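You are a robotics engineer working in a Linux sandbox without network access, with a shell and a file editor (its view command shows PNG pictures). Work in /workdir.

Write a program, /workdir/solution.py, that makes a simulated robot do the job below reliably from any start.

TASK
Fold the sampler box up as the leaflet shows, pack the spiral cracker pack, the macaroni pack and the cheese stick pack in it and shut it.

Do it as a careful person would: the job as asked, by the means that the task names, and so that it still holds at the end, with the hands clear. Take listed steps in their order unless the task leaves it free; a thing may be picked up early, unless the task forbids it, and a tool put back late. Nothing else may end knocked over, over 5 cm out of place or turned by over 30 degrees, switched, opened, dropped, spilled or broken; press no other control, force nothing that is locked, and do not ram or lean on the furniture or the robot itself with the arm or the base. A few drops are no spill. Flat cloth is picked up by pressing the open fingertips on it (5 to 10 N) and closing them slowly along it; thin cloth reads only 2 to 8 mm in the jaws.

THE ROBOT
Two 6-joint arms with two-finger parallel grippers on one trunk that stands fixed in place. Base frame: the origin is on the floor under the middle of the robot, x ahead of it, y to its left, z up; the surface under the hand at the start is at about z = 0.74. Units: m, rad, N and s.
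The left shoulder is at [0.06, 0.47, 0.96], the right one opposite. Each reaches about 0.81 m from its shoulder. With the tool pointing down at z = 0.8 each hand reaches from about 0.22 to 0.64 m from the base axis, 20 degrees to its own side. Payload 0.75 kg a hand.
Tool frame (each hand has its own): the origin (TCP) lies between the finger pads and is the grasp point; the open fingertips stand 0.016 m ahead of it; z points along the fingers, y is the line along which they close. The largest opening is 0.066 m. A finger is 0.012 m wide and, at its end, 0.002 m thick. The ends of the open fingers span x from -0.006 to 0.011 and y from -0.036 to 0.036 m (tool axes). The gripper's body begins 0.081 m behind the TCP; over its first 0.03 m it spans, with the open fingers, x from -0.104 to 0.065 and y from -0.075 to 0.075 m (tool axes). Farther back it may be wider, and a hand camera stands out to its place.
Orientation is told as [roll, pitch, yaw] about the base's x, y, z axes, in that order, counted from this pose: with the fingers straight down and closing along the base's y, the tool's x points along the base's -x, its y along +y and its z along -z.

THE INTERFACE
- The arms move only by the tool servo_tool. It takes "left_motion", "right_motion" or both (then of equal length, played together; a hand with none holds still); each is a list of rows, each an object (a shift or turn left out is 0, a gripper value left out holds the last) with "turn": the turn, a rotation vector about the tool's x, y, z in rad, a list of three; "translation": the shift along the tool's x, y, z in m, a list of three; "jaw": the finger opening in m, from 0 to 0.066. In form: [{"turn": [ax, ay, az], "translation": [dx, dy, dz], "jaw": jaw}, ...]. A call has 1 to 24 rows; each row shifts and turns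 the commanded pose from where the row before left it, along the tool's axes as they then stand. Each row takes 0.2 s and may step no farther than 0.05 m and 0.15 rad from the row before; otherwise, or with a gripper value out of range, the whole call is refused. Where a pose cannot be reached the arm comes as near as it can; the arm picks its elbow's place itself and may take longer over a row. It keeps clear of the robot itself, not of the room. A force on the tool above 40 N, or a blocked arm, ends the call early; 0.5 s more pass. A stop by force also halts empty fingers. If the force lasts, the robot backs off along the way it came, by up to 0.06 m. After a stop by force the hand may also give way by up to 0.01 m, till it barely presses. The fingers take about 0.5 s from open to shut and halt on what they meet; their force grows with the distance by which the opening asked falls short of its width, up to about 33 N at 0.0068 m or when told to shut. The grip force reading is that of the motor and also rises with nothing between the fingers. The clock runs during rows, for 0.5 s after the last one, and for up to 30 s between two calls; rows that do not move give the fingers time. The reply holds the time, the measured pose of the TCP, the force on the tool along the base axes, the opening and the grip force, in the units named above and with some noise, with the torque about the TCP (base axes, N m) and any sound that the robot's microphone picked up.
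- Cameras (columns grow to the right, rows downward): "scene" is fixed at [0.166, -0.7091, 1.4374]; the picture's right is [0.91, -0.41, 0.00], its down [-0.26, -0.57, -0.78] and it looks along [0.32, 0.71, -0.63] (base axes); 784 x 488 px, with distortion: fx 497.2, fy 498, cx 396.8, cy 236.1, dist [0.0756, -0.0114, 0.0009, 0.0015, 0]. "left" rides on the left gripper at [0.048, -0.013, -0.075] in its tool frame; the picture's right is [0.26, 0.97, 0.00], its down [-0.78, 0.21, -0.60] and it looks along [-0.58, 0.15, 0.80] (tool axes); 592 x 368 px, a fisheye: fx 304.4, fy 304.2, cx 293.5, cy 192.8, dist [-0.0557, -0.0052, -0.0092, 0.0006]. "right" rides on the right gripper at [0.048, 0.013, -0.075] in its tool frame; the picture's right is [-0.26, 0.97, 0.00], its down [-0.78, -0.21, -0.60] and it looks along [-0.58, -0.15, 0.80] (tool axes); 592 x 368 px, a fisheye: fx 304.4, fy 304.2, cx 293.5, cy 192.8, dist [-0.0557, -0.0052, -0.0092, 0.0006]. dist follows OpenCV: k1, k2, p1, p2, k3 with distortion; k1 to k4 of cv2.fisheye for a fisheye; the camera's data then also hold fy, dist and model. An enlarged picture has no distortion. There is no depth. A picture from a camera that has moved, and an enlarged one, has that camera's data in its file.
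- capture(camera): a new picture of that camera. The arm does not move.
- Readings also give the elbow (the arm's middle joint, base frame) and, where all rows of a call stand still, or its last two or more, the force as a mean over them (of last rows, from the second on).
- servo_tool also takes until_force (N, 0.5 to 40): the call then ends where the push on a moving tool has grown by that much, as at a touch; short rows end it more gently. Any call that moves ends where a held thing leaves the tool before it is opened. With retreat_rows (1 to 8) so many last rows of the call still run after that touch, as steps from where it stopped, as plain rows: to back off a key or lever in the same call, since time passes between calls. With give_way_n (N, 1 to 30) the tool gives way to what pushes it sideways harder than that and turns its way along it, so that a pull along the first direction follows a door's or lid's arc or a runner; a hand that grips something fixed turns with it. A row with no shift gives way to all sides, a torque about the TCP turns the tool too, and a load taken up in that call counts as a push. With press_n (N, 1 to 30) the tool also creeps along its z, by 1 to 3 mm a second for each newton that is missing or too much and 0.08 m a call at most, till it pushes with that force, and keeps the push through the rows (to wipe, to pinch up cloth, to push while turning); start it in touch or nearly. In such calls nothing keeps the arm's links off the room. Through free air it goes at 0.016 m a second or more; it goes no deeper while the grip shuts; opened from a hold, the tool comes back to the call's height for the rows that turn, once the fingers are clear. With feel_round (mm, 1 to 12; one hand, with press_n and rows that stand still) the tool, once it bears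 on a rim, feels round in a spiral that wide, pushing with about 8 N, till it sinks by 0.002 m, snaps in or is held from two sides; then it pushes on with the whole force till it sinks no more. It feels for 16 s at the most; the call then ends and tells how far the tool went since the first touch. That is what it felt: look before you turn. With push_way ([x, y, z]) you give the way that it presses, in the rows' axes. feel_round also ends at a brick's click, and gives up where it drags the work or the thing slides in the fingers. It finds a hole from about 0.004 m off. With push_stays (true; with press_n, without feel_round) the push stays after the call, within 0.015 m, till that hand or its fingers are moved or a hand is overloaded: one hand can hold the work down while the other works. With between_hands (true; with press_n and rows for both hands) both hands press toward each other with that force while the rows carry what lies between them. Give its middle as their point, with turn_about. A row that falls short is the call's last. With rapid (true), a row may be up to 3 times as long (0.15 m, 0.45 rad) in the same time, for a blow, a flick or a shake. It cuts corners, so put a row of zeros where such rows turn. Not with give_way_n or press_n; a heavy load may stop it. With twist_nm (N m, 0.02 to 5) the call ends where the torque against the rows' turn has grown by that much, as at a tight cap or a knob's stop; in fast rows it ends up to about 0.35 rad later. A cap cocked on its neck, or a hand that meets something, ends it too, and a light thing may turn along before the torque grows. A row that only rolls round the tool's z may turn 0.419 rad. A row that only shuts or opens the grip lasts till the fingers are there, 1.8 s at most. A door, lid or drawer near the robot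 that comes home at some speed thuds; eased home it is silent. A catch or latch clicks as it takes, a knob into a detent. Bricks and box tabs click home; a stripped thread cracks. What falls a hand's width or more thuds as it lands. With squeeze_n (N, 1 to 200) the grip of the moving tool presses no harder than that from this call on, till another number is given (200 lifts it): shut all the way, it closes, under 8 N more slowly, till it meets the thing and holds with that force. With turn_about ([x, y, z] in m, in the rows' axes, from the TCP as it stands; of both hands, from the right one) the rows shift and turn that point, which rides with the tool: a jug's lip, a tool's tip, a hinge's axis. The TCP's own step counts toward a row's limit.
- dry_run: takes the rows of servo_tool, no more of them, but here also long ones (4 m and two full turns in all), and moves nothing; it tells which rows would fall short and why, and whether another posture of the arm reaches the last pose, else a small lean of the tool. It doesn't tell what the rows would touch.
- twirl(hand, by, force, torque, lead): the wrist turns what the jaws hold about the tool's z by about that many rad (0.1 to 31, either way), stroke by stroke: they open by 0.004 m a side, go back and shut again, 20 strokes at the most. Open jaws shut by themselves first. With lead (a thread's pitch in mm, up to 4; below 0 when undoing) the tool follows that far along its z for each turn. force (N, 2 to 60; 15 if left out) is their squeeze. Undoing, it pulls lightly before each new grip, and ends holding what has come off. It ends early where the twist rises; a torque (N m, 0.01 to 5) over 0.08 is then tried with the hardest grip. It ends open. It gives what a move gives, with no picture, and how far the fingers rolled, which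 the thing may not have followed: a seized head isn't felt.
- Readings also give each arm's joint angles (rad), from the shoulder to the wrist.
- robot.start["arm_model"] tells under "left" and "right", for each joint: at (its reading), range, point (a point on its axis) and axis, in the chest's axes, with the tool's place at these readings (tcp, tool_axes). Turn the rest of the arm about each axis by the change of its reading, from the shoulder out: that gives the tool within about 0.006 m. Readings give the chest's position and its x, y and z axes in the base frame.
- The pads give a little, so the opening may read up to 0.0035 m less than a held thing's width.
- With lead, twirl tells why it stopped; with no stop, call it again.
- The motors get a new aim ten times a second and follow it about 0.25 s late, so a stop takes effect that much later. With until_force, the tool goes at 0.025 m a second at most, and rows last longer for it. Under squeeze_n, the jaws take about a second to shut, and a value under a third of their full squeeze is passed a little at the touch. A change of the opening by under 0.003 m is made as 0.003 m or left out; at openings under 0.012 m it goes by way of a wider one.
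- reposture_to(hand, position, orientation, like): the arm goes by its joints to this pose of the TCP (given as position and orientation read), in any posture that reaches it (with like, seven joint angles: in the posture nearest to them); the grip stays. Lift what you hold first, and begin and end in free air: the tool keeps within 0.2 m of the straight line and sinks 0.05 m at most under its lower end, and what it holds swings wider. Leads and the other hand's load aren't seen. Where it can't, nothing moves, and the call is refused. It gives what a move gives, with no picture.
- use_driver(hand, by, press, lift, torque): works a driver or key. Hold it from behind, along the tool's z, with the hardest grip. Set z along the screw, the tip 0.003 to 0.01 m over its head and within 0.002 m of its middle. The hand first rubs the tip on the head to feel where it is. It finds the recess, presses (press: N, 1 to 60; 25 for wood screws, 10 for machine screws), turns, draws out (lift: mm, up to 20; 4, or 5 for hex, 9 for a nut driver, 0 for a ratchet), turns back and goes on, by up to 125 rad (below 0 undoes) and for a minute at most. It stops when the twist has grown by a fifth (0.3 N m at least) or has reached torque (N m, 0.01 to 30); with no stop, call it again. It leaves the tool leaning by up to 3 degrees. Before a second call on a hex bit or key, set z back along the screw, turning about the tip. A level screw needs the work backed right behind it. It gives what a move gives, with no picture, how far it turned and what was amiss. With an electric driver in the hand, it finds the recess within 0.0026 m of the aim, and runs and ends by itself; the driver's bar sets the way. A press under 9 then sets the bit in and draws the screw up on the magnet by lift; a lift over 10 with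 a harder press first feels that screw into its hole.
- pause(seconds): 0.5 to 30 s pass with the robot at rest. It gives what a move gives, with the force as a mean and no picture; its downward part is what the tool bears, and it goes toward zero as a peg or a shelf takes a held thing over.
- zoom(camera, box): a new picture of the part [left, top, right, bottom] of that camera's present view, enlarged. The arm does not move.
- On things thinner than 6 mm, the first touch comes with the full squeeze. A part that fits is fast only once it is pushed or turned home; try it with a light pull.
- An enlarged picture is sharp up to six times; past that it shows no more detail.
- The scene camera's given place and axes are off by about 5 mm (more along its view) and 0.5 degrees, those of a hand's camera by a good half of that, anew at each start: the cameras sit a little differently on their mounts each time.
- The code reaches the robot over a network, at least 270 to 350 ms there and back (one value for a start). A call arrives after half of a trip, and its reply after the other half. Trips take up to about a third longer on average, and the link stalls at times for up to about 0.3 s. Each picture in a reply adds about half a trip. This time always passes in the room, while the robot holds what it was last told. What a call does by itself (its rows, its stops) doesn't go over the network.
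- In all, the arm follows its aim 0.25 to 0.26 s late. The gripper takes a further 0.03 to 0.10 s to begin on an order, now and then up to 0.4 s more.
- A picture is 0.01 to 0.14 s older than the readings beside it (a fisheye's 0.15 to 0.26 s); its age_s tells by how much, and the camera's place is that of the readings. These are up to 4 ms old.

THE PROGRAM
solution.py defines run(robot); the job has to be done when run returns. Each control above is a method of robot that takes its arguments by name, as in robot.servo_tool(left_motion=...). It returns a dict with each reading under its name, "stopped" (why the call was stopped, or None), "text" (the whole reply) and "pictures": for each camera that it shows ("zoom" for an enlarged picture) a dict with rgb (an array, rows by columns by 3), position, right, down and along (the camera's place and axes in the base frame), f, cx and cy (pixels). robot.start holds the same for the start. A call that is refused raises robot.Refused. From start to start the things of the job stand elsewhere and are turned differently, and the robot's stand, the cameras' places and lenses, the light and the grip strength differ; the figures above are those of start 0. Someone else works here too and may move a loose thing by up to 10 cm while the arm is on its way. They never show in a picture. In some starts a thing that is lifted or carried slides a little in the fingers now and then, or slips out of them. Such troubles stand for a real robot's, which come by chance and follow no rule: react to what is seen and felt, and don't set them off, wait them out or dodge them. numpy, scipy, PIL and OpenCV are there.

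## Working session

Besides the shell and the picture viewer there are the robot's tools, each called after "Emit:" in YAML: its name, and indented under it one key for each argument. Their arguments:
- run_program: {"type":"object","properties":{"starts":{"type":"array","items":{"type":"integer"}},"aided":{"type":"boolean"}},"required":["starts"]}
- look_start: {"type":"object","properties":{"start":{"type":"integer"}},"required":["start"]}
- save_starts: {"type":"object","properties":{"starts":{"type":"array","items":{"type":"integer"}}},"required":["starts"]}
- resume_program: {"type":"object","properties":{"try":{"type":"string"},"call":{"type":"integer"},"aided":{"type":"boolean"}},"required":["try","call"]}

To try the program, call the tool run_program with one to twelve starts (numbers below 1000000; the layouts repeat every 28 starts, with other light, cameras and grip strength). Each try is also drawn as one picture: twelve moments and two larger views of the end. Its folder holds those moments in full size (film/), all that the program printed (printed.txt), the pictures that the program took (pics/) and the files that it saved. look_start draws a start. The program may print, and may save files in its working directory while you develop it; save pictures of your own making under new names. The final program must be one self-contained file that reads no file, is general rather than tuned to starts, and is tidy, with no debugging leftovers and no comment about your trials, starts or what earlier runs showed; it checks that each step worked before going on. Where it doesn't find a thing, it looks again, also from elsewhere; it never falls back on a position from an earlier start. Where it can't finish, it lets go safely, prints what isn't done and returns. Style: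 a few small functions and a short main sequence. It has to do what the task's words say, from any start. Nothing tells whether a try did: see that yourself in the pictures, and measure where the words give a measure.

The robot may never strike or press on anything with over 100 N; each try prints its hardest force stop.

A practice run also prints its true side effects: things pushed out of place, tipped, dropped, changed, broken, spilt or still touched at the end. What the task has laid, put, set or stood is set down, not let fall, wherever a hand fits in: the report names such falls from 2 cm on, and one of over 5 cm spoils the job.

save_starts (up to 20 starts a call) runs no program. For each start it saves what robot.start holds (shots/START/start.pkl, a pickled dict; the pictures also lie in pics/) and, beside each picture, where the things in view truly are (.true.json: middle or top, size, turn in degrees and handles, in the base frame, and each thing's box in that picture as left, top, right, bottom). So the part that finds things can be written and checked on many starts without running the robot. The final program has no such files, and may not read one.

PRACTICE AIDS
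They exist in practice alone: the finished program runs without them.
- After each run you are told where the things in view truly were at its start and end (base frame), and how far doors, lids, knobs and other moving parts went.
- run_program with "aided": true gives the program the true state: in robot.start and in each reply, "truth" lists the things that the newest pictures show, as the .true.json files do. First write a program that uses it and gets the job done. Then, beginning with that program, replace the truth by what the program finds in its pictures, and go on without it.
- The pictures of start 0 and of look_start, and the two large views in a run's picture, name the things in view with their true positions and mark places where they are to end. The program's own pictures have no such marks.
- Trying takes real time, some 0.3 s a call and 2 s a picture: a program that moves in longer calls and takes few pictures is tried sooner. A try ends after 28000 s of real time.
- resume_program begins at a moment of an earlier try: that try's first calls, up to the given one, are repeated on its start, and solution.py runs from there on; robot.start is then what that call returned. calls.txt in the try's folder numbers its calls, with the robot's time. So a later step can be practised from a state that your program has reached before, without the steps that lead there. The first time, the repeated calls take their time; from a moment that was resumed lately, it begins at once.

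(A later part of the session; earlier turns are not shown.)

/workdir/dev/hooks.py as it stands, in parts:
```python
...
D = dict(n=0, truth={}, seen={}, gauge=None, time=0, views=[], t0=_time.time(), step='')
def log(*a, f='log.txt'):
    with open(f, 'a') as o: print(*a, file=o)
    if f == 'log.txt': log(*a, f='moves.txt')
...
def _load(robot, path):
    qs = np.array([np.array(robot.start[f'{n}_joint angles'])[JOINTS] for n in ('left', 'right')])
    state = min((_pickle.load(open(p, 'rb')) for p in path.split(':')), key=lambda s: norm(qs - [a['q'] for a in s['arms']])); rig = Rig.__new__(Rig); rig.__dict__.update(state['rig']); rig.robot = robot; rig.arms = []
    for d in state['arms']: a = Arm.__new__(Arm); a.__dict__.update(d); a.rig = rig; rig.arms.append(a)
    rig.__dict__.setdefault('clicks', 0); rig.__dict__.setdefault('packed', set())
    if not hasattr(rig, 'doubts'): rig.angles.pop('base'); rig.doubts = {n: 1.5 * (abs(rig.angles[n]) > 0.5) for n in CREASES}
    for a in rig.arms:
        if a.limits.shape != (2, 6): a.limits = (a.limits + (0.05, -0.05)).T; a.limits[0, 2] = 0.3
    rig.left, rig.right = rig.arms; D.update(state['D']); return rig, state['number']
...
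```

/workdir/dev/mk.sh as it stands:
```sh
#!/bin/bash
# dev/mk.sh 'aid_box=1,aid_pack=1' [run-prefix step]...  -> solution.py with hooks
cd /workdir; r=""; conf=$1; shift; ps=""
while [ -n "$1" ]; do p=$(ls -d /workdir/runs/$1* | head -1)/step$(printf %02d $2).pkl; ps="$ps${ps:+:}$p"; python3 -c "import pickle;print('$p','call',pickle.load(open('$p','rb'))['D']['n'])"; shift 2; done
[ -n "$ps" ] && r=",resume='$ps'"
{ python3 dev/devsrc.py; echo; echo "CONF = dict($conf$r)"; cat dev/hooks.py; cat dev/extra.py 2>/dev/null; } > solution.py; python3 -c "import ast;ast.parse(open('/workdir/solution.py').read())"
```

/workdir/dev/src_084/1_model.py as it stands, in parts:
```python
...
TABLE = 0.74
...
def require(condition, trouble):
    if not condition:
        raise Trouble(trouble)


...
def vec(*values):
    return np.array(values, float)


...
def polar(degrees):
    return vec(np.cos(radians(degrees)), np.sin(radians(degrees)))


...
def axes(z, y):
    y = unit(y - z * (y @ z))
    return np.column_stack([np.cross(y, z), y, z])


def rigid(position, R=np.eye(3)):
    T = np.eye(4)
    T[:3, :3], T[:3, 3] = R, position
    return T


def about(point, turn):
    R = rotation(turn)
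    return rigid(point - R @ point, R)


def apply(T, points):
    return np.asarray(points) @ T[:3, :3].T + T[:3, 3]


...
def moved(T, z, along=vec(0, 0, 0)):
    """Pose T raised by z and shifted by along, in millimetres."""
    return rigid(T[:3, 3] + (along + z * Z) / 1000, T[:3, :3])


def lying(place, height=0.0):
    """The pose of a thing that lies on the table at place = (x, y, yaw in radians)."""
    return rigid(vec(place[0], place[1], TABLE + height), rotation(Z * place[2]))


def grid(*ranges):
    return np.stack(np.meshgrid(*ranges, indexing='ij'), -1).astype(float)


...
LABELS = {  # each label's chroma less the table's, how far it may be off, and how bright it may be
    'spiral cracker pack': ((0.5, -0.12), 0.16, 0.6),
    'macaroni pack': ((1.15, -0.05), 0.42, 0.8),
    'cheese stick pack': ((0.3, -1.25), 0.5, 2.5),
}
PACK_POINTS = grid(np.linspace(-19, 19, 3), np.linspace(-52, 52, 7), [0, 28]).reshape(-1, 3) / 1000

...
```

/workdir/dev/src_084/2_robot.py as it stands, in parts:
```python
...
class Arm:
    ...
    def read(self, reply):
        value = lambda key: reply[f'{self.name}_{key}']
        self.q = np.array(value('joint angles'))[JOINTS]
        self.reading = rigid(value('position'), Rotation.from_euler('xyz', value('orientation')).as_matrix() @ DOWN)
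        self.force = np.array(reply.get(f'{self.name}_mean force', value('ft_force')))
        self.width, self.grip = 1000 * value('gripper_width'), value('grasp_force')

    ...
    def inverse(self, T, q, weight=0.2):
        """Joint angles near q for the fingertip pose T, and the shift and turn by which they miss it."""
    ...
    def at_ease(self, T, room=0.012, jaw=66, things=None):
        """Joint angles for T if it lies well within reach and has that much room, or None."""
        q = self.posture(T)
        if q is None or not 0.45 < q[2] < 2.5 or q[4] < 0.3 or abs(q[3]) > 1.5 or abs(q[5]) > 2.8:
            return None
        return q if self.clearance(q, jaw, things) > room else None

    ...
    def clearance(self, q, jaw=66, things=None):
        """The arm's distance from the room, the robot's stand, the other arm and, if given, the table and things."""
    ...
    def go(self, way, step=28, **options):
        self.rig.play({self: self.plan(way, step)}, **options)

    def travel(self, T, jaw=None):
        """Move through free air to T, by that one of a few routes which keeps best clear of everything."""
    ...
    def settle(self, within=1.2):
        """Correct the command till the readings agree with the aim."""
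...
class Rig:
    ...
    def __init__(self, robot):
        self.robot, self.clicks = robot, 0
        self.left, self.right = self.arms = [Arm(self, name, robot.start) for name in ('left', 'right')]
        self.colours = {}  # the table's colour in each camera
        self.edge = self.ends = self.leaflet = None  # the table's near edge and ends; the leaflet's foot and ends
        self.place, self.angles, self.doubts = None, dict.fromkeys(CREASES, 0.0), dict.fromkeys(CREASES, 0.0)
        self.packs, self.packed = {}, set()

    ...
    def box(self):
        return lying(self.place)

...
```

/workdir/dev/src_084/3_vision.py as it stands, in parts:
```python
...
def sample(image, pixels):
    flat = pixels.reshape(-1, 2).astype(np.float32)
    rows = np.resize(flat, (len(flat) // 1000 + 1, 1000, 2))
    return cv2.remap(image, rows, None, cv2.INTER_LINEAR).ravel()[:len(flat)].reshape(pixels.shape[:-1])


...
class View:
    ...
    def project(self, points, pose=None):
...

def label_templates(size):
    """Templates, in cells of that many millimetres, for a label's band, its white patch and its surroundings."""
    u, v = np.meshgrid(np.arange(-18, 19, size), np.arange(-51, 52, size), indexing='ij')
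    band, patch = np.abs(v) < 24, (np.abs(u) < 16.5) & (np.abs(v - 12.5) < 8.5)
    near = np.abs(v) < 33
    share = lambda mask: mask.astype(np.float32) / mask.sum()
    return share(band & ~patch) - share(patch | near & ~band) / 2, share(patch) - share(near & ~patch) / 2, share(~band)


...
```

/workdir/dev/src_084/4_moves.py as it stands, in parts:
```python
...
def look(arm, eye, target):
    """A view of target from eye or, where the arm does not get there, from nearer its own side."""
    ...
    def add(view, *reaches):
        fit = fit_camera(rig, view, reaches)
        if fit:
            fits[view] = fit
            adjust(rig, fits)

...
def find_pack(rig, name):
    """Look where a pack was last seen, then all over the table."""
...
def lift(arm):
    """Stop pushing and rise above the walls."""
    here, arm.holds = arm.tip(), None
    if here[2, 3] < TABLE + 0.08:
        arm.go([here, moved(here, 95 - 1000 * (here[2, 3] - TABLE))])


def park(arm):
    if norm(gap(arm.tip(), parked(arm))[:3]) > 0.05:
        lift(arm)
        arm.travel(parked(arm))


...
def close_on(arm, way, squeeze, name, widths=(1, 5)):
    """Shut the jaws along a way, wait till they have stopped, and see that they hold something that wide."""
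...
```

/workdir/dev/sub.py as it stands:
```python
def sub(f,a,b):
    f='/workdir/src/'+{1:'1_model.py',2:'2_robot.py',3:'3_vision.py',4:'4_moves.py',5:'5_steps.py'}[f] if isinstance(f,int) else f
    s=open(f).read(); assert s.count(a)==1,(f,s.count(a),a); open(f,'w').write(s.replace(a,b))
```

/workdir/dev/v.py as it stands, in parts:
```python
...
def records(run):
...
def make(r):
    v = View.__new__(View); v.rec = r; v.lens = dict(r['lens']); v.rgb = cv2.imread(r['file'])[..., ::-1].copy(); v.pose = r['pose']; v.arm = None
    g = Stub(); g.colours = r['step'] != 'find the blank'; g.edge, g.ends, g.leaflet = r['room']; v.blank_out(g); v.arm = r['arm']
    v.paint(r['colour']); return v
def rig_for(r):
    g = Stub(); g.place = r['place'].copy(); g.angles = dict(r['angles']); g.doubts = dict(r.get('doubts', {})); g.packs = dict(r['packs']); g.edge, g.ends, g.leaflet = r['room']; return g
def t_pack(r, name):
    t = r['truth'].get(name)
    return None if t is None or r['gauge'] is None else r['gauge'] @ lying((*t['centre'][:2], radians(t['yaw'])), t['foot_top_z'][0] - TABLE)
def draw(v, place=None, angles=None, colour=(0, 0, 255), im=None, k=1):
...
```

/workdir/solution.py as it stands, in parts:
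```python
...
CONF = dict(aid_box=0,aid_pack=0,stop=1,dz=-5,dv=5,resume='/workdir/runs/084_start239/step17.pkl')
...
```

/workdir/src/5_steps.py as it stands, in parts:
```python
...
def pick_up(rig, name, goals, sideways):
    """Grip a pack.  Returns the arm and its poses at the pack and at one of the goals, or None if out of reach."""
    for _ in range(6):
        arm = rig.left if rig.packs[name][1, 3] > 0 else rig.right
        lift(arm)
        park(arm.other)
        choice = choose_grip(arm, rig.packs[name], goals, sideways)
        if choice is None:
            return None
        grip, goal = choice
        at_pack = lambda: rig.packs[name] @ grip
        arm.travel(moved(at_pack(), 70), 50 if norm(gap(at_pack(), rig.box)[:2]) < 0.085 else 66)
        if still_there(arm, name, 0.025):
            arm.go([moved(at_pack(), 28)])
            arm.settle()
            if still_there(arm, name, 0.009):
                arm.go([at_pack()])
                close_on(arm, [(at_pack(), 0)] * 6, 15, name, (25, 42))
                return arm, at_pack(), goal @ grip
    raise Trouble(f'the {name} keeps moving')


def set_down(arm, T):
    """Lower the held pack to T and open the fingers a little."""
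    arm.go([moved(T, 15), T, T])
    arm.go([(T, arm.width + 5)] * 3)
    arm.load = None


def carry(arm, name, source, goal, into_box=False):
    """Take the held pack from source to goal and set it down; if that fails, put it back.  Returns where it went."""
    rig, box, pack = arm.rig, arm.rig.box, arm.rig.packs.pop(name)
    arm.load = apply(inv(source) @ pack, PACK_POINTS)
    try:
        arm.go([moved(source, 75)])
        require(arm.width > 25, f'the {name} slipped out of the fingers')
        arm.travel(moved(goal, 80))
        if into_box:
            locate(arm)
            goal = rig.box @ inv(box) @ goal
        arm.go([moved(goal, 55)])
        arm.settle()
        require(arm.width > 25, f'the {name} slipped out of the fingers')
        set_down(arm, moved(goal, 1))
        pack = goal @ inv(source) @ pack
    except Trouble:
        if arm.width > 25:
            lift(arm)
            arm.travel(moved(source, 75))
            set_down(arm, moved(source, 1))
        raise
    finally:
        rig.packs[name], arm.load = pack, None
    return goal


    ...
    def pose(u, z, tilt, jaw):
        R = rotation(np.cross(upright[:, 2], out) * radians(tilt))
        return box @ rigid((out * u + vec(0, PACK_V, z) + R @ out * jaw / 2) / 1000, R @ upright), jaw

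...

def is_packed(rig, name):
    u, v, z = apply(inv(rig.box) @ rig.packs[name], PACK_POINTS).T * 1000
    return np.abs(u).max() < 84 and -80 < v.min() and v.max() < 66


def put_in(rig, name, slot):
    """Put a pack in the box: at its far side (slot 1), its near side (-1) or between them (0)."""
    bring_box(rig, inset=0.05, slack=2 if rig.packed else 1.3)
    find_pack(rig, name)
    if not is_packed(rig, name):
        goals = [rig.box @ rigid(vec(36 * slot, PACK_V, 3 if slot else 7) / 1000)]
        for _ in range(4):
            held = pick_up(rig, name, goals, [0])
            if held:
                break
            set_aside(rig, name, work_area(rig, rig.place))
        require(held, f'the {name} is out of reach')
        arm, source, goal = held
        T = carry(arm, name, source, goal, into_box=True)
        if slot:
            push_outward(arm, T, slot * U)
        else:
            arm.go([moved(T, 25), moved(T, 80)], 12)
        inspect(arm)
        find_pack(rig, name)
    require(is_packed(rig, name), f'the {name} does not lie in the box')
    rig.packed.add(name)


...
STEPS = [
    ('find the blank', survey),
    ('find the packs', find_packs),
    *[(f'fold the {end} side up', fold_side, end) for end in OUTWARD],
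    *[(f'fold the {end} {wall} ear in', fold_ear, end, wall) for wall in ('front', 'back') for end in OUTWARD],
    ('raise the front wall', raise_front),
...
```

```bash
cd /workdir && python3 - <<'E'
import re
s=open('src/3_vision.py').read()
i=s.index('def label_templates')
s=s[:i]+'''def face_templates(face, size):
    """Templates, in cells of that many millimetres, for a pack's band, the white patch on it and its two ends."""
    u, v = np.abs(np.arange(-24, 25, size))[:, None], np.arange(-51, 52, size)
    block = lambda width, length, middle=0: (u < width / 2) & (np.abs(v - middle) < length / 2)
    share = lambda mask: mask.astype(np.float32) / mask.sum()
    width = FACES[face][0]
    band, patch, near = block(width, 48), block(33, 17, 12.5), block(width, 66)
    ends = share(block(width, 105) & ~band)
    if face != 'label':
        return 0.7 * (share(band) - share(block(width + 12, 62) & ~band)), None, ends
    return share(band & ~patch) - share(patch | near & ~band) / 2, share(patch) - share(near & ~patch) / 2, ends


def fit_face(rig, view, name, face):
    """How well the view shows a pack with that face up, and where."""
    colour, slack, brightest = LABELS[name]
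    band = (norm(view.tint - colour, axis=2) < slack) & (0.12 < view.bright) & (view.bright < brightest)
    masks = np.float32([band, view.white > view.table * (view.bright < 1.15), (norm(view.tint, axis=2) > 0.8) & ~band])
    eye, height = view.pose[:3, 3], FACES[face][1] / 1000
    place = (*eye[:2], 0)
    for size, reach, turns in ((3, 300, np.arange(0, 360, 10)), (1, 60, np.arange(-9, 10, 1.5))):
        cells, best = grid(*[np.arange(-reach, reach + 1, size) / 1000] * 2, [0])[:, :, 0], []
        templates = face_templates(face, size)
        for yaw in place[2] + radians(turns):
            points = apply(lying((*place[:2], yaw), height), cells)
            pixels = view.project(points)
            match = lambda k: cv2.filter2D(sample(masks[k], pixels), -1, templates[k], borderType=0).clip(0)
            steep = norm(points - eye, axis=2) < 1.6 * (eye[2] - TABLE - height)
            on_table = (np.abs(points[..., :2] - (rig.edge + 0.22, np.mean(rig.ends))) < (0.2, 0.605)).all(-1)
            score = (np.sqrt(match(0) * match(1 if face == 'label' else 0)) - 3 * match(2)) * (steep & on_table)
            best.append((score.max(), *points.reshape(-1, 3)[score.argmax(), :2], yaw))
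        score, *place = max(best)
    return score, place


def fit_pack(rig, view, name):
    """The pose of a pack, by the band round it, or None if the view does not show it."""
    score, place = max(fit_face(rig, view, name, face) for face in (FACES if name in rig.dropped else ['label']))
    return lying(place) if score > 0.53 else None


'''
open('src/3_vision.py','w').write(s)
import sys; sys.path.insert(0,'dev')
from sub import sub
sub(1,"PACK_POINTS = ","FACES = {'label': (38, 28), 'side': (28, 38), 'bottom': (38, 28)}  # a pack's width and height with that face up\nPACK_POINTS = ")
sub(2,"self.packs, self.packed = {}, set()","self.packs, self.packed, self.dropped = {}, set(), set()")
E
cat dev/devsrc.py; cat > dev/t47.py <<'E'
import sys; sys.path.insert(0,'/workdir/dev')
from v import *
import time
R=records(sys.argv[1]); lo,hi=int(sys.argv[2]),int(sys.argv[3])
for r in R:
    if lo<=r['n']<=hi and r['arm']:
        v=make(r); g=rig_for(r)
        for name in LABELS:
            t=r['truth'].get(name)
            if t is None or (len(sys.argv)>4 and sys.argv[4] not in name): continue
            c=apply(r['gauge'],vec(*t['centre'])); yaw=radians(t['yaw']-90*(45<t['tilt']<135))+np.arctan2(r['gauge'][1,0],r['gauge'][0,0])
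            eye=v.pose[:3,3]; ob=np.degrees(np.arctan2(norm(c[:2]-eye[:2]),eye[2]-c[2]))
            if ob>50: continue
            out=[]
            for face in FACES:
                s,p=fit_face(g,v,name,face); out.append(f"{face[0]} {s:.2f} d{norm(p[:2]-c[:2])*1000:4.0f} y{(np.degrees(p[2]-yaw)+90)%180-90:4.0f}")
            print(r['n'],name[:6],'tilt',t['tilt'],f'ob{ob:.0f} h{1000*(eye[2]-TABLE):.0f} |',' | '.join(out))
E
time python3 dev/t47.py 084_start234 490 540
```

```text
# the source with the DEBUG taps that the dev tools read
import glob
def text():
    s = ''.join(open(f).read() for f in sorted(glob.glob('/workdir/src/[0-9]_*.py')))
    for a, b in (("    return matches * (0.12 - wrong)", "    DEBUG.append((matches, wrong, place, angles, doubts))\n"),
                 ("    fits = [fit_from(rig", "    DEBUG.clear()\n"),
                 ("    return lying(place) if score >", "    DEBUG[:] = score, lying(place)\n")):
        assert s.count(a) == 1, a
        s = s.replace(a, b + a)
    return s + '\nDEBUG = []\n'
if __name__ == '__main__': print(text())
492 spiral tilt 0 ob11 h289 | l 0.66 d   0 y   2 | s 0.33 d   9 y -89 | b 0.25 d   0 y  -2
492 macaro tilt 0 ob26 h289 | l 0.12 d   5 y  -7 | s 0.02 d   4 y  -4 | b 0.02 d  19 y  77
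494 spiral tilt 0 ob17 h184 | l 0.68 d   2 y   1 | s 0.31 d   9 y  88 | b 0.27 d   8 y -88
499 spiral tilt 0 ob24 h136 | l 0.71 d   1 y   1 | s 0.31 d  10 y  89 | b 0.28 d   7 y  89
510 spiral tilt 90 ob5 h284 | l 0.20 d  21 y  -5 | s 0.66 d   1 y   1 | b 0.50 d   3 y  -4
510 macaro tilt 0 ob26 h284 | l 0.14 d   5 y  -7 | s 0.03 d  20 y   9 | b 0.02 d   2 y -39
512 spiral tilt 90 ob21 h286 | l 0.39 d   8 y -88 | s 0.62 d   0 y   2 | b 0.54 d   2 y   1
512 macaro tilt 0 ob13 h286 | l 0.63 d   2 y  -1 | s 0.44 d  10 y  89 | b 0.36 d   8 y  83
514 spiral tilt 90 ob41 h288 | l 0.45 d   6 y -62 | s 0.57 d   1 y   2 | b 0.51 d   5 y  -0
514 macaro tilt 0 ob18 h288 | l 0.73 d   1 y   2 | s 0.49 d  11 y -87 | b 0.41 d   7 y -82
516 spiral tilt 90 ob41 h288 | l 0.33 d  10 y -84 | s 0.54 d   2 y   1 | b 0.42 d  11 y   9
516 macaro tilt 0 ob33 h288 | l 0.73 d   2 y  -1 | s 0.49 d  16 y -88 | b 0.42 d   7 y -87
518 spiral tilt 90 ob42 h285 | l 0.34 d   7 y -73 | s 0.60 d   2 y   2 | b 0.51 d   8 y   3
518 macaro tilt 0 ob44 h285 | l 0.11 d  25 y -19 | s 0.02 d  30 y  76 | b 0.01 d   9 y -55
520 macaro tilt 0 ob35 h286 | l 0.71 d   3 y   2 | s 0.44 d  17 y -88 | b 0.37 d   7 y  88
522 macaro tilt 0 ob45 h287 | l 0.63 d   2 y   3 | s 0.46 d  14 y -85 | b 0.39 d  10 y  88
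527 cheese tilt 0 ob48 h274 | l 0.07 d  24 y  50 | s 0.05 d  13 y  85 | b 0.04 d   5 y -71
529 cheese tilt 0 ob26 h279 | l 0.74 d   2 y  -1 | s 0.55 d  18 y -89 | b 0.46 d  10 y  85
531 cheese tilt 0 ob14 h277 | l 0.80 d   1 y   2 | s 0.49 d  12 y -87 | b 0.37 d   4 y  -4
533 cheese tilt 0 ob35 h279 | l 0.00 d 632 y -27 | s 0.00 d 632 y -27 | b 0.00 d 632 y -27
535 cheese tilt 0 ob28 h280 | l 0.73 d   1 y   1 | s 0.48 d   7 y  89 | b 0.39 d   9 y  75
real	0m24.036s
user	0m24.078s
sys	0m0.112s
```

```bash
cd /workdir && python3 - <<'E'
import sys; sys.path.insert(0,'dev')
from sub import sub
sub(5,"close_on(arm, [(at_pack(), 0)] * 6, 15, name, (25, 42))","close_on(arm, [(at_pack(), 0)] * 6, 15, name, (20, 42))")
sub(5,'''        arm.go([moved(source, 75)])
        require(arm.width > 25,''','''        arm.go([moved(source, 75)])
        require(arm.width > 20,''')
sub(5,'''        arm.settle()
        require(arm.width > 25,''','''        arm.settle()
        require(arm.width > 20,''')
sub(5,'''        if arm.width > 25:
            lift(arm)
            arm.travel(moved(source, 75))
            set_down(arm, moved(source, 1))
''','''        if arm.width > 20:
            lift(arm)
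            arm.travel(moved(source, 75))
            set_down(arm, moved(source, 1))
        else:
            rig.dropped.add(name)
''')
sub(5,'''def is_packed(rig, name):
    u, v, z = apply(inv(rig.box) @ rig.packs[name], PACK_POINTS).T * 1000
    return np.abs(u).max() < 84 and -80 < v.min() and v.max() < 66
''','''def is_packed(rig, name, slot):
    """Whether a pack lies in the box and leaves room for the next."""
    u, v, _ = apply(inv(rig.box) @ rig.packs[name], PACK_POINTS).T * 1000
    return np.abs(u).max() < 84 and -80 < v.min() and v.max() < 66 and (slot == 0 or min(slot * u) > 12)
''')
sub(5,"    if not is_packed(rig, name):","    if not is_packed(rig, name, slot):")
sub(5,"require(is_packed(rig, name),","require(is_packed(rig, name, slot),")
sub(5,'''        T = carry(arm, name, source, goal, into_box=True)
        if slot:
''','''        on_edge = arm.width < 32  # it needs no push, and a push would topple it
        T = carry(arm, name, source, moved(goal, 0, 8 * slot * on_edge * rig.box[:3, 0]), into_box=True)
        if slot and not on_edge:
''')
s=open('dev/hooks.py').read()
s=s.replace("lying((*t['centre'][:2], radians(t['yaw'])), t['foot_top_z'][0] - TABLE)","lying((*t['centre'][:2], radians(t['yaw'] - 90 * (45 < t.get('tilt', 0) < 135))), t['foot_top_z'][0] - TABLE)")
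s=s.replace("rig.__dict__.setdefault('packed', set())","rig.__dict__.setdefault('packed', set()); rig.__dict__.setdefault('dropped', set())")
open('dev/hooks.py','w').write(s)
s=open('dev/v.py').read()
s=s.replace("g.packs = dict(r['packs']);","g.packs = dict(r['packs']); g.dropped = set();")
open('dev/v.py','w').write(s)
E
cat > dev/extra.py <<'E'
def tip_over(rig, name):
    find_pack(rig, name)
    held = pick_up(rig, name, [rig.packs[name]], [0])
    if not held: log('  cannot tip', name); return
    arm, source, _ = held; pack = rig.packs[name]; up = moved(source, 42); c = up[:3, 3] + 0.003 * Z
    for a in (62, -62, 55, -55):
        T = about(c, pack[:3, 1] * radians(a)) @ up
        q, miss = arm.inverse(T, arm.aim)
        if norm(miss) < 0.01 and arm.clearance(q, 66) > 0.01: break
    else: log('  no tip pose', name); T = up
    arm.go([up]); arm.go([about(c, pack[:3, 1] * radians(a * k / 6)) @ up for k in range(1, 7)])
    arm.go([(T, 66)] * 4); arm.go([T @ rigid(-0.06 * Z)]); arm.go([moved(T @ rigid(-0.06 * Z), 60)])
    rig.dropped.add(name); park(arm); log('  tipped', name, a, D['truth'][name])
TIPS = dict(zip(LABELS, CONF.get('tips', (0, 0, 0))))
def _tipping(step):
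    def put_in(rig, name, slot):
        while TIPS[name]:
            TIPS[name] -= 1; tip_over(rig, name)
        return step(rig, name, slot)
    return put_in
for _k in (13, 14, 15): STEPS[_k] = (STEPS[_k][0], _tipping(STEPS[_k][1]), *STEPS[_k][2:])
E
dev/mk.sh 'aid_box=0,aid_pack=0,tips=(1,1,1)' 084_start232 13
```

```text
/workdir/runs/084_start232/step13.pkl call 426
```

Emit:
resume_program:
  try: "runs/084_start232"
  call: 426
  aided: true

```text
start 232: the program ran to its end; ended at 1366 s after 187 calls; force stops 0; side effects: none; picture: runs/089_start232/film.png
truly, at the start (base frame, m): sampler box middle [0.348, 0.094, 0.741], turned 167.0 degrees; spiral cracker pack middle [0.516, 0.351, 0.754], turned -19.0 degrees; sampler box inside top [0.347, 0.093, 0.743], turned 167.0 degrees; macaroni pack middle [0.402, 0.356, 0.754], turned 22.0 degrees; cheese stick pack middle [0.45, -0.382, 0.754], turned -127.0 degrees; sampler box back wall middle [0.324, -0.01, 0.741], turned to -0.0 degrees (shut 90.0, open 0.0); sampler box lid middle [0.301, -0.11, 0.741], turned to -0.0 degrees (shut 90.0, open 0.0); sampler box inner wall middle [0.384, 0.255, 0.741], turned to -0.0 degrees (shut 90.0, open 0.0); sampler box left back ear middle [0.433, -0.035, 0.741], turned to 0.0 degrees (shut 90.0, open 0.0); sampler box wall top middle [0.378, 0.227, 0.741], turned to -0.0 degrees (shut 90.0, open 0.0); sampler box left lid wing middle [0.399, -0.135, 0.741], turned to 0.0 degrees (shut 90.0, open 0.0); sampler box left front ear middle [0.481, 0.174, 0.741], turned to -0.0 degrees (shut 90.0, open 0.0); sampler box front wall middle [0.372, 0.199, 0.741], turned to -0.0 degrees (shut 90.0, open 0.0); sampler box right back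 ear middle [0.215, 0.015, 0.741], turned to 0.0 degrees (shut 90.0, open 0.0); sampler box right lid wing middle [0.201, -0.09, 0.741], turned to 0.0 degrees (shut 90.0, open 0.0); sampler box leaflet middle [0.592, 0.057, 0.89], turned -91.0 degrees
truly, at the end (base frame, m): sampler box inside top [0.405, 0.031, 0.743], turned 178.0 degrees; sampler box wall top middle [0.407, 0.111, 0.792], turned to 92.1 degrees (shut 90.0, open 0.0); sampler box front wall middle [0.407, 0.114, 0.767], turned to 89.5 degrees (shut 90.0, open 0.0); sampler box inner wall middle [0.407, 0.107, 0.767], turned to 87.1 degrees (shut 90.0, open 0.0); sampler box lid flap middle [0.407, 0.102, 0.77], turned to 86.8 degrees (shut 90.0, open 0.0)
truly, parts that move: sampler box back wall turns from 90 (shut) to 0 (open) degrees: -0 at the start, -5.4 to 90.6 on the way, 87.6 at the end; sampler box lid turns from 90 (shut) to 0 (open) degrees: -0 at the start, -1.1 to 92.9 on the way, 92.9 at the end; sampler box inner wall turns from 90 (shut) to 0 (open) degrees: -0 at the start, -0 to 133.9 on the way, 87.1 at the end; sampler box left back ear turns from 90 (shut) to 0 (open) degrees: 0 at the start, -78.8 to 158.4 on the way, 93.7 at the end; sampler box wall top turns from 90 (shut) to 0 (open) degrees: -0 at the start, -0.4 to 95 on the way, 92.1 at the end; sampler box left lid wing turns from 90 (shut) to 0 (open) degrees: 0 at the start, 0 to 172 on the way, 96.8 at the end; sampler box left front ear turns from 90 (shut) to 0 (open) degrees: -0 at the start, -78.8 to 158.2 on the way, 89.6 at the end; sampler box front wall turns from 90 (shut) to 0 (open) degrees: -0 at the start, -7.2 to 90.7 on the way, 89.5 at the end
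done
```

```bash
cd /workdir && d=$(ls -dt runs/* | head -1) && grep "tipped\|tip\|TROUBLE\|  pack\|in box\|END\|STOP" $d/moves.txt | cut -c1-170 | sed "s/'size': [^]]*\], //; s/'name': '[a-z ]*', //"
```

```text
  pack 430 spiral find_pack:994 err [ 0.1 -1.4  0. ] -0.9 0.62
  pack 433 spiral still_there:1239 err [-0.3 -1.1  0. ] -0.9 0.66
434 pick_up:1260<tip_over l[101 305 40] e[-0 -3 0] F[1 -0 2] w66.1 g0 | F=91 N=92 Ff=90 Nf=90 Fb=94 front=90 top=93 inner=86 Nw=97 flap=56 (416,44,-1.1) 
  pack 438 spiral still_there:1239 err [ 1.2 -0.2  0. ] 0.6 0.68
439 pick_up:1263<tip_over l[102 308 15] e[-1 -1 3] F[-2 0 2] w66.1 g0 | F=91 N=92 Ff=90 Nf=90 Fb=94 front=90 top=93 inner=86 Nw=97 flap=56 (416,44,-1.1) 
  MOVED 441 spiral cracker pack tip_over:1882<put_in<<module> [0.514 0.352 0.754] [0.516 0.352 0.793] 0 seen at 440
441 tip_over:1882<put_in l[103 309 53] e[-0 1 -1] F[-0 -0 -4] w37.4 g12 | F=91 N=92 Ff=90 Nf=90 Fb=94 front=90 top=93 inner=86 Nw=97 flap=56 (416,44,-1.1) 
  pack 448 spiral find_pack:994 err [ 0.6 -1.2  0. ] -0.4 0.63
  pack 448 macaro find_pack:994 err [ 2.4 -0.9  0. ] 1.1 0.77
  pack 451 spiral still_there:1239 err [ 0.7 -0.6  0. ] 1.1 0.66
  pack 456 spiral still_there:1239 err [1.2 0.6 0. ] 2.6 0.67
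  pack 472 spiral find_pack:994 err [ 0.3 -0.5 -3. ] -0.4 0.64
  in box spiral [ 47. -13.   3.] -3 tilt 0 seen
  pack 472 macaro find_pack:994 err [-2.7 -1.7  0. ] -0.9 0.74
  in box spiral [ 47. -13.   3.] -3 tilt 0 UNSEEN
  pack 474 macaro find_pack:994 err [-0.7 -0.9  0. ] -0.4 0.78
  pack 476 macaro still_there:1239 err [ 0.4 -0.7  0. ] -0.4 0.80
477 pick_up:1260<tip_over l[-12 310 39] e[-1 -1 -1] F[1 -0 2] w66.1 g0 | F=91 N=92 Ff=90 Nf=90 Nb=93 front=90 top=93 inner=86 Nw=97 flap=56 (416,44,-1.1) 
  pack 479 macaro still_there:1239 err [ 0.9 -0.3  0. ] 1.1 0.81
480 pick_up:1263<tip_over l[-9 311 13] e[1 0 1] F[1 0 2] w66.1 g0 | F=91 N=92 Ff=90 Nf=90 Nb=93 front=90 top=93 inner=86 Nw=97 flap=56 (416,44,-1.1) 
  MOVED 482 macaroni pack tip_over:1882<put_in<<module> [0.403 0.356 0.754] [0.404 0.356 0.798] 0 seen at 481
482 tip_over:1882<put_in l[-9 312 55] e[1 1 1] F[0 -0 -4] w37.1 g16 | F=91 N=92 Ff=90 Nf=90 front=90 top=93 inner=86 Nw=97 flap=56 (416,44,-1.0) 
483 tip_over:1882<put_in l[-12 309 55] e[0 -1 -0] F[-8 0 2] w37.1 g16 | F=91 N=92 Ff=90 Nf=90 front=90 top=93 inner=86 Nw=97 flap=56 (416,44,-1.0) 
  MOVED 484 macaroni pack tip_over:1883<put_in<<module> [0.402 0.354 0.797] [0.384 0.346 0.754] 0 seen at 483
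484 tip_over:1883<put_in l[-13 309 56] e[-0 -1 -0] F[-7 0 2] w66.1 g0 | F=91 N=92 Ff=90 Nf=90 front=90 top=93 inner=86 Nw=97 flap=56 (416,44,-1.0) 
485 tip_over:1883<put_in l[35 331 84] e[-0 -0 -0] F[-10 0 2] w66.1 g0 | F=91 N=92 Ff=90 Nf=90 front=90 top=93 inner=86 Nw=97 flap=56 (416,44,-1.0) 
486 tip_over:1883<put_in l[33 332 138] e[-2 1 -5] F[10 -0 -2] w66.1 g0 | F=91 N=92 Ff=90 Nf=90 front=90 top=93 inner=86 Nw=97 flap=56 (416,44,-1.0) 
  tipped macaroni pack 62 {'centre': [0.384, 0.346, 0.754], 'yaw': 20.0, 'tilt': 0, 'foot_top_z': [0.74, 0.768]}
  in box spiral [ 47. -13.   3.] -3 tilt 0 UNSEEN
  pack 489 macaro find_pack:994 err [ 1.1 -1.   0. ] 0.1 0.80
  pack 491 macaro still_there:1239 err [ 1.1 -0.3  0. ] 0.1 0.80
  pack 495 macaro still_there:1239 err [1.5 0.6 0. ] 0.1 0.79
  pack 511 spiral find_pack:994 err [-1.  -1.3 -3. ] -3.4 0.65
  in box spiral [ 47. -12.   3.] -3 tilt 0 seen
  pack 511 macaro find_pack:994 err [-0.2 -1.6 -3. ] 1.1 0.78
  in box macaro [-50. -10.   3.] 0 tilt 0 seen
  in box spiral [ 47. -12.   3.] -3 tilt 0 UNSEEN
  in box macaro [-50. -10.   3.] 0 tilt 0 UNSEEN
  pack 515 cheese find_pack:994 err [ 0.1 -1.5  0. ] 0.1 0.84
  pack 518 cheese still_there:1239 err [ 0.2 -1.6  0. ] 0.1 0.89
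519 pick_up:1260<tip_over r[48 -425 40] e[1 2 0] F[1 0 1] w66.1 g0 | Nf=90 Fb=94 Nb=93 front=90 top=93 inner=86 Fw=97 Nw=97 flap=56 (416,44,-1.0) 
  pack 523 cheese still_there:1239 err [-0.9 -1.2  0. ] 1.6 0.84
524 pick_up:1263<tip_over r[46 -427 13] e[-1 -1 1] F[1 -0 2] w66.1 g0 | Nf=90 Fb=94 Nb=93 front=90 top=93 inner=86 Fw=97 Nw=97 flap=56 (416,44,-1.0) 
  MOVED 526 cheese stick pack tip_over:1882<put_in<<module> [ 0.449 -0.383  0.754] [ 0.45  -0.383  0.797] 0 seen at 525
526 tip_over:1882<put_in r[45 -427 52] e[-2 -1 -2] F[-0 -0 -3] w37.4 g12 | Nf=90 Fb=94 Nb=93 front=90 top=93 inner=86 Fw=97 Nw=97 flap=56 (416,44,-1.0) 
527 tip_over:1882<put_in r[46 -427 55] e[1 1 -0] F[-8 -4 2] w37.4 g12 | Nf=90 Fb=94 Nb=93 front=90 top=93 inner=86 Fw=97 Nw=97 flap=56 (416,44,-1.0) 
  MOVED 528 cheese stick pack tip_over:1883<put_in<<module> [ 0.453 -0.381  0.798] [ 0.445 -0.402  0.754] 17 seen at 527
528 tip_over:1883<put_in r[47 -427 57] e[2 1 1] F[-4 -2 2] w66.1 g0 | Nf=90 Fb=94 Nb=93 front=90 top=93 inner=86 Fw=97 Nw=97 flap=56 (416,44,-1.0) 
529 tip_over:1883<put_in r[74 -385 83] e[-1 -0 -0] F[-2 -2 -3] w66.1 g0 | F=91 Nf=90 Fb=94 Nb=93 top=93 Fw=97 Nw=97 flap=56 (416,44,-1.0) 
  STOP 534 travel:385<park out of reach, approached as far as the arm can: row 3 (row 3: joint 5 at its end (1 is at the shoulder); short by 0.02 m and 0.017 rad)
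  in box spiral [ 48. -12.   3.] -3 tilt 0 UNSEEN
  in box macaro [-49. -11.   3.] 0 tilt 0 UNSEEN
  pack 544 cheese find_pack:994 err [ 0.3 -2.5  0. ] -0.4 0.82
  pack 547 cheese still_there:1239 err [ 0.8 -1.9  0. ] -0.4 0.88
  pack 552 cheese still_there:1239 err [ 0.1 -1.6  0. ] -0.4 0.83
  pack 570 spiral find_pack:994 err [-1.1 -0.7 -3. ] 1.1 0.64
  in box spiral [ 49. -11.   3.] -3 tilt 0 seen
  pack 570 macaro find_pack:994 err [-0.2 -0.8 -3. ] 1.1 0.81
  in box macaro [-51. -10.   3.] 0 tilt 0 seen
  pack 570 cheese find_pack:994 err [-0.1 -0.8 -3. ] -0.4 0.85
  in box cheese [-0. -5.  3.] -180 tilt 0 seen
END @613 t=1366 real=975 Ff=90 Nf=90 front=90 top=92 inner=87 flap=87 (413,32,-1.6)
```

```bash
cd /workdir && python3 - <<'E'
s=open('dev/extra.py').read()
i=s.index('TIPS =')
s='''def tip_over(rig, name):
    find_pack(rig, name)
    arm = rig.left if rig.packs[name][1, 3] > 0 else rig.right
    for k in range(3):
        t = D['truth'][name]; before = t['tilt']; w, h = (28, 38) if 45 < before < 135 else (38, 28)
        P = t_pack(name); P[2, 3] = TABLE
        way = TIPWAY.setdefault(name, P[:3, 0] * np.sign(P[:3, 0] @ V) * arm.side * CONF.get('way', 1))
        way = P[:3, 0] * np.sign(P[:3, 0] @ way)
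        Rs = [axes(-Z, s * way) for s in (1, -1)]; R = next(R for R in Rs if arm.at_ease(rigid(P[:3, 3] + 0.03 * Z, R), 0.01, 0) is not None)
        at = lambda a, b: rigid(P[:3, 3] + (way * a + Z * b) / 1000, R)
        arm.travel(at(w / 2 - 5, 80), 0); arm.go([at(w / 2 - 5, h + 6)]); arm.settle()
        arm.go([at(w / 2 - 5, h), (at(w / 2 - 5, h), 0, 4)])
        arm.go([(at(*(vec(w / 2, 0) + polar(a) * (h + 1))), 0, 3) for a in np.linspace(100, 25, 10)])
        arm.go([at(w / 2 + h + 15, 15), at(w / 2 + h + 15, 90)]); look(arm, P[:3, 3] + vec(-0.05, 0, 0.28), P[:3, 3])
        log('  tipped', name, D['truth'][name]['tilt'])
        if abs(D['truth'][name]['tilt'] - before) > 45: break
    rig.dropped.add(name)
TIPWAY = {}
'''+s[i:]
open('dev/extra.py','w').write(s)
E
dev/mk.sh 'aid_box=0,aid_pack=0,tips=(1,1,1)' 084_start232 13
cat > dev/pk.sh <<'E'
#!/bin/bash
cd /workdir; d=$(ls -dt runs/* | head -1); echo $d; grep "tipped\|TROUBLE\|  pack\|in box.* seen\|END\|STOP" $d/moves.txt | sed -E 's/ [FN][fbw]?=[89][0-9]//g; s/ (front|top|inner)=[89][0-9]//g; s/still_there:[0-9]+/near/; s/find_pack:[0-9]+/find/' | cut -c1-130
E
chmod +x dev/pk.sh
```

```text
/workdir/runs/084_start232/step13.pkl call 426
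```

Emit:
resume_program:
  try: "runs/084_start232"
  call: 426
  aided: true

```text
start 232: the program ran to its end; ended at 1400 s after 208 calls; force stops 0; side effects: none; picture: runs/090_start232/film.png
truly, at the start (base frame, m): sampler box middle [0.348, 0.094, 0.741], turned 167.0 degrees; spiral cracker pack middle [0.516, 0.351, 0.754], turned -19.0 degrees; sampler box inside top [0.347, 0.093, 0.743], turned 167.0 degrees; macaroni pack middle [0.402, 0.356, 0.754], turned 22.0 degrees; cheese stick pack middle [0.45, -0.382, 0.754], turned -127.0 degrees; sampler box back wall middle [0.324, -0.01, 0.741], turned to -0.0 degrees (shut 90.0, open 0.0); sampler box lid middle [0.301, -0.11, 0.741], turned to -0.0 degrees (shut 90.0, open 0.0); sampler box inner wall middle [0.384, 0.255, 0.741], turned to -0.0 degrees (shut 90.0, open 0.0); sampler box left back ear middle [0.433, -0.035, 0.741], turned to 0.0 degrees (shut 90.0, open 0.0); sampler box wall top middle [0.378, 0.227, 0.741], turned to -0.0 degrees (shut 90.0, open 0.0); sampler box left lid wing middle [0.399, -0.135, 0.741], turned to 0.0 degrees (shut 90.0, open 0.0); sampler box left front ear middle [0.481, 0.174, 0.741], turned to -0.0 degrees (shut 90.0, open 0.0); sampler box front wall middle [0.372, 0.199, 0.741], turned to -0.0 degrees (shut 90.0, open 0.0); sampler box right back ear middle [0.215, 0.015, 0.741], turned to 0.0 degrees (shut 90.0, open 0.0); sampler box right lid wing middle [0.201, -0.09, 0.741], turned to 0.0 degrees (shut 90.0, open 0.0); sampler box leaflet middle [0.592, 0.057, 0.89], turned -91.0 degrees
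truly, at the end (base frame, m): sampler box inside top [0.39, 0.023, 0.743], turned 178.0 degrees; sampler box wall top middle [0.392, 0.103, 0.792], turned to 92.2 degrees (shut 90.0, open 0.0); sampler box front wall middle [0.393, 0.107, 0.767], turned to 89.5 degrees (shut 90.0, open 0.0); sampler box inner wall middle [0.392, 0.1, 0.767], turned to 87.0 degrees (shut 90.0, open 0.0); sampler box lid flap middle [0.392, 0.095, 0.772], turned to 87.4 degrees (shut 90.0, open 0.0); sampler box back wall middle [0.387, -0.058, 0.767], turned to 87.5 degrees (shut 90.0, open 0.0)
truly, parts that move: sampler box back wall turns from 90 (shut) to 0 (open) degrees: -0 at the start, -0.1 to 90.6 on the way, 87.5 at the end; sampler box lid turns from 90 (shut) to 0 (open) degrees: -0 at the start, -1.1 to 92.2 on the way, 92.2 at the end; sampler box inner wall turns from 90 (shut) to 0 (open) degrees: -0 at the start, -0 to 87 on the way, 87 at the end; sampler box left back ear turns from 90 (shut) to 0 (open) degrees: 0 at the start, 0 to 94 on the way, 89.5 at the end; sampler box wall top turns from 90 (shut) to 0 (open) degrees: -0 at the start, -0 to 92.7 on the way, 92.2 at the end; sampler box left lid wing turns from 90 (shut) to 0 (open) degrees: 0 at the start, 0 to 97.4 on the way, 97 at the end; sampler box left front ear turns from 90 (shut) to 0 (open) degrees: -0 at the start, -0 to 89.6 on the way, 89.6 at the end; sampler box front wall turns from 90 (shut) to 0 (open) degrees: -0 at the start, -0 to 90.5 on the way, 89.5 at the end
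done
```

```bash
cd /workdir && dev/pk.sh
```

```text
runs/090_start232
  pack 430 spiral find err [ 0.4 -1.3  0. ] -2.4 0.59
  tipped spiral cracker pack 0
  tipped spiral cracker pack 0
  tipped spiral cracker pack 0
  pack 472 spiral find err [-0.6 -0.8  0. ] -1.4 0.62
  pack 472 macaro find err [ 0.6 -0.6  0. ] -0.4 0.75
  pack 475 spiral near err [ 0.4 -1.3  0. ] -0.4 0.67
  pack 480 spiral near err [ 0.9 -0.6  0. ] 0.1 0.68
  pack 496 spiral find err [-0.6 -0.6 -3. ] 0.1 0.67
  in box spiral [ 49. -12.   3.] -2 tilt 0 seen
  pack 496 macaro find err [-3.7 -4.9  0. ] -0.9 0.63
  pack 498 macaro find err [ 0.3 -1.5  0. ] 1.1 0.78
  tipped macaroni pack 0
  tipped macaroni pack 0
  tipped macaroni pack 90
  pack 527 macaro find err [-0.4 -1.3  0. ] -89.9 0.62
  pack 530 macaro near err [ 1.8 -1.5  0. ] -89.9 0.67
  pack 532 macaro near err [ 2.1 -1.2  0. ] -89.9 0.66
  pack 549 spiral find err [-3.  -0.1 -3. ] -4.4 0.63
  in box spiral [ 48. -11.   3.] -2 tilt 0 seen
  pack 549 macaro find err [-2.   0.4 -3. ] 1.1 0.60
  in box macaro [-45. -10.   3.] 0 tilt 90 seen
  pack 552 cheese find err [-0.8 -2.7  0. ] -0.4 0.86
  tipped cheese stick pack 90
  pack 565 cheese find err [-0.8 -2.3  0. ] -5.9 0.67
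  pack 567 cheese near err [-0.2 -2.5  0. ] -6.9 0.68
  pack 572 cheese near err [-1.2 -2.4  0. ] -6.9 0.68
  pack 590 spiral find err [-0.1 -0.5 -3. ] 0.6 0.66
  in box spiral [ 47. -11.   3.] -2 tilt 0 seen
  pack 590 macaro find err [-0.8 -0.6 -3. ] -2.9 0.59
  in box macaro [-46.  -9.   3.] 1 tilt 90 seen
  pack 590 cheese find err [ 1.2 -0.5 -3. ] -2.9 0.58
  in box cheese [ 2. -9.  3.] 1 tilt 90 seen
END @634 t=1400 real=290 back=88 flap=87 (398,25,-1.9)
```

```bash
cd /workdir && sed -i 's/for k in range(3):/for k in range(4):/; s/at(w \/ 2 - 5, /at(w \/ 2 - 2, /g; s/np.linspace(100, 25, 10)/np.linspace(94, 25, 10)/' dev/extra.py && dev/mk.sh 'aid_box=0,aid_pack=0,tips=(2,2,2),until=16' 084_start232 13
```

```text
/workdir/runs/084_start232/step13.pkl call 426
```

Emit:
resume_program:
  try: "runs/084_start232"
  call: 426
  aided: true

```text
start 232: the program crashed; ended at 1235 s after 149 calls; force stops 0; side effects: none; picture: runs/091_start232/film.png
truly, at the start (base frame, m): sampler box middle [0.348, 0.094, 0.741], turned 167.0 degrees; spiral cracker pack middle [0.516, 0.351, 0.754], turned -19.0 degrees; sampler box inside top [0.347, 0.093, 0.743], turned 167.0 degrees; macaroni pack middle [0.402, 0.356, 0.754], turned 22.0 degrees; cheese stick pack middle [0.45, -0.382, 0.754], turned -127.0 degrees; sampler box back wall middle [0.324, -0.01, 0.741], turned to -0.0 degrees (shut 90.0, open 0.0); sampler box lid middle [0.301, -0.11, 0.741], turned to -0.0 degrees (shut 90.0, open 0.0); sampler box inner wall middle [0.384, 0.255, 0.741], turned to -0.0 degrees (shut 90.0, open 0.0); sampler box left back ear middle [0.433, -0.035, 0.741], turned to 0.0 degrees (shut 90.0, open 0.0); sampler box wall top middle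 [0.378, 0.227, 0.741], turned to -0.0 degrees (shut 90.0, open 0.0); sampler box left lid wing middle [0.399, -0.135, 0.741], turned to 0.0 degrees (shut 90.0, open 0.0); sampler box left front ear middle [0.481, 0.174, 0.741], turned to -0.0 degrees (shut 90.0, open 0.0); sampler box front wall middle [0.372, 0.199, 0.741], turned to -0.0 degrees (shut 90.0, open 0.0); sampler box right back ear middle [0.215, 0.015, 0.741], turned to 0.0 degrees (shut 90.0, open 0.0); sampler box right lid wing middle [0.201, -0.09, 0.741], turned to 0.0 degrees (shut 90.0, open 0.0); sampler box leaflet middle [0.592, 0.057, 0.89], turned -91.0 degrees
truly, at the end (base frame, m): 
truly, parts that move: sampler box back wall turns from 90 (shut) to 0 (open) degrees: -0 at the start, -0.1 to 0.7 on the way, 0.7 at the end; sampler box lid turns from 90 (shut) to 0 (open) degrees: -0 at the start, -0.4 to 0.1 on the way, -0.4 at the end; sampler box inner wall turns from 90 (shut) to 0 (open) degrees: -0 at the start, -0 to 86.5 on the way, 86.5 at the end; sampler box left back ear turns from 90 (shut) to 0 (open) degrees: 0 at the start, 0 to 94 on the way, 93.6 at the end; sampler box wall top turns from 90 (shut) to 0 (open) degrees: -0 at the start, -0 to 92.7 on the way, 92.7 at the end; sampler box left lid wing turns from 90 (shut) to 0 (open) degrees: 0 at the start, 0 to 97.4 on the way, 97.4 at the end; sampler box left front ear turns from 90 (shut) to 0 (open) degrees: -0 at the start, -0 to 89.6 on the way, 89.6 at the end; sampler box front wall turns from 90 (shut) to 0 (open) degrees: -0 at the start, -0 to 89.5 on the way, 89.5 at the end
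Traceback (most recent call last):
  File "solution.py", line 1865, in run
    persist(rig, step, *arguments)
    ~~~~~~~^^^^^^^^^^^^^^^^^^^^^^^
  File "solution.py", line 1705, in persist
    return step(rig, *arguments)
  File "solution.py", line 1894, in put_in
    TIPS[name] -= 1; tip_over(rig, name)
                     ~~~~~~~~^^^^^^^^^^^
  File "solution.py", line 1877, in tip_over
    P = t_pack(name); P[2, 3] = TABLE
                      ~^^^^^^
TypeError: 'NoneType' object does not support item assignment
```

```bash
cd /workdir && dev/pk.sh && dev/mk.sh 'aid_box=0,aid_pack=0' 084_start234 13
```

```text
runs/091_start232
  pack 430 spiral find err [1.1 0.2 0. ] -0.9 0.60
  tipped spiral cracker pack 0
  tipped spiral cracker pack 0
  tipped spiral cracker pack 0
  tipped spiral cracker pack 0
  pack 471 spiral find err [ 0.3 -1.   0. ] -0.4 0.62
  pack 471 macaro find err [ 1.3 -1.6  0. ] -0.4 0.71
  tipped spiral cracker pack 0
  tipped spiral cracker pack 0
  tipped spiral cracker pack 0
  tipped spiral cracker pack 0
  pack 520 spiral find err [ 1.4 -1.3  0. ] 0.1 0.62
  pack 520 macaro find err [ 2.6 -0.6  0. ] -0.4 0.78
  pack 523 spiral near err [ 0.6 -0.7  0. ] 0.1 0.67
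  pack 528 spiral near err [ 0.7 -0.5  0. ] 0.1 0.69
  pack 544 spiral find err [ 0.4 -0.2 -3. ] 2.1 0.65
  in box spiral [ 52. -12.   3.] -1 tilt 0 seen
  pack 544 macaro find err [-2.5 -3.6  0. ] -0.9 0.72
  pack 546 macaro find err [-0.3 -1.1  0. ] -0.4 0.78
  tipped macaroni pack 90
  pack 558 macaro find err [-0.2 -2.2  0. ] -87.9 0.61
  tipped macaroni pack 90
  tipped macaroni pack 90
/workdir/runs/084_start234/step13.pkl call 488
```

```bash
cd /workdir && python3 - <<'E'
s=open('dev/extra.py').read()
s=s.replace("        P = t_pack(name); P[2, 3] = TABLE\n","        rig.dropped.add(name); find_pack(rig, name); P = rig.packs[name]; e = (2, 6, -1, 4)[k]\n")
s=s.replace("at(w / 2 - 2, ","at(w / 2 - e, ")
open('dev/extra.py','w').write(s)
E
dev/mk.sh 'aid_box=0,aid_pack=0,tips=(2,2,2),until=16,way=-1' 084_start232 13
```

```text
/workdir/runs/084_start232/step13.pkl call 426
```

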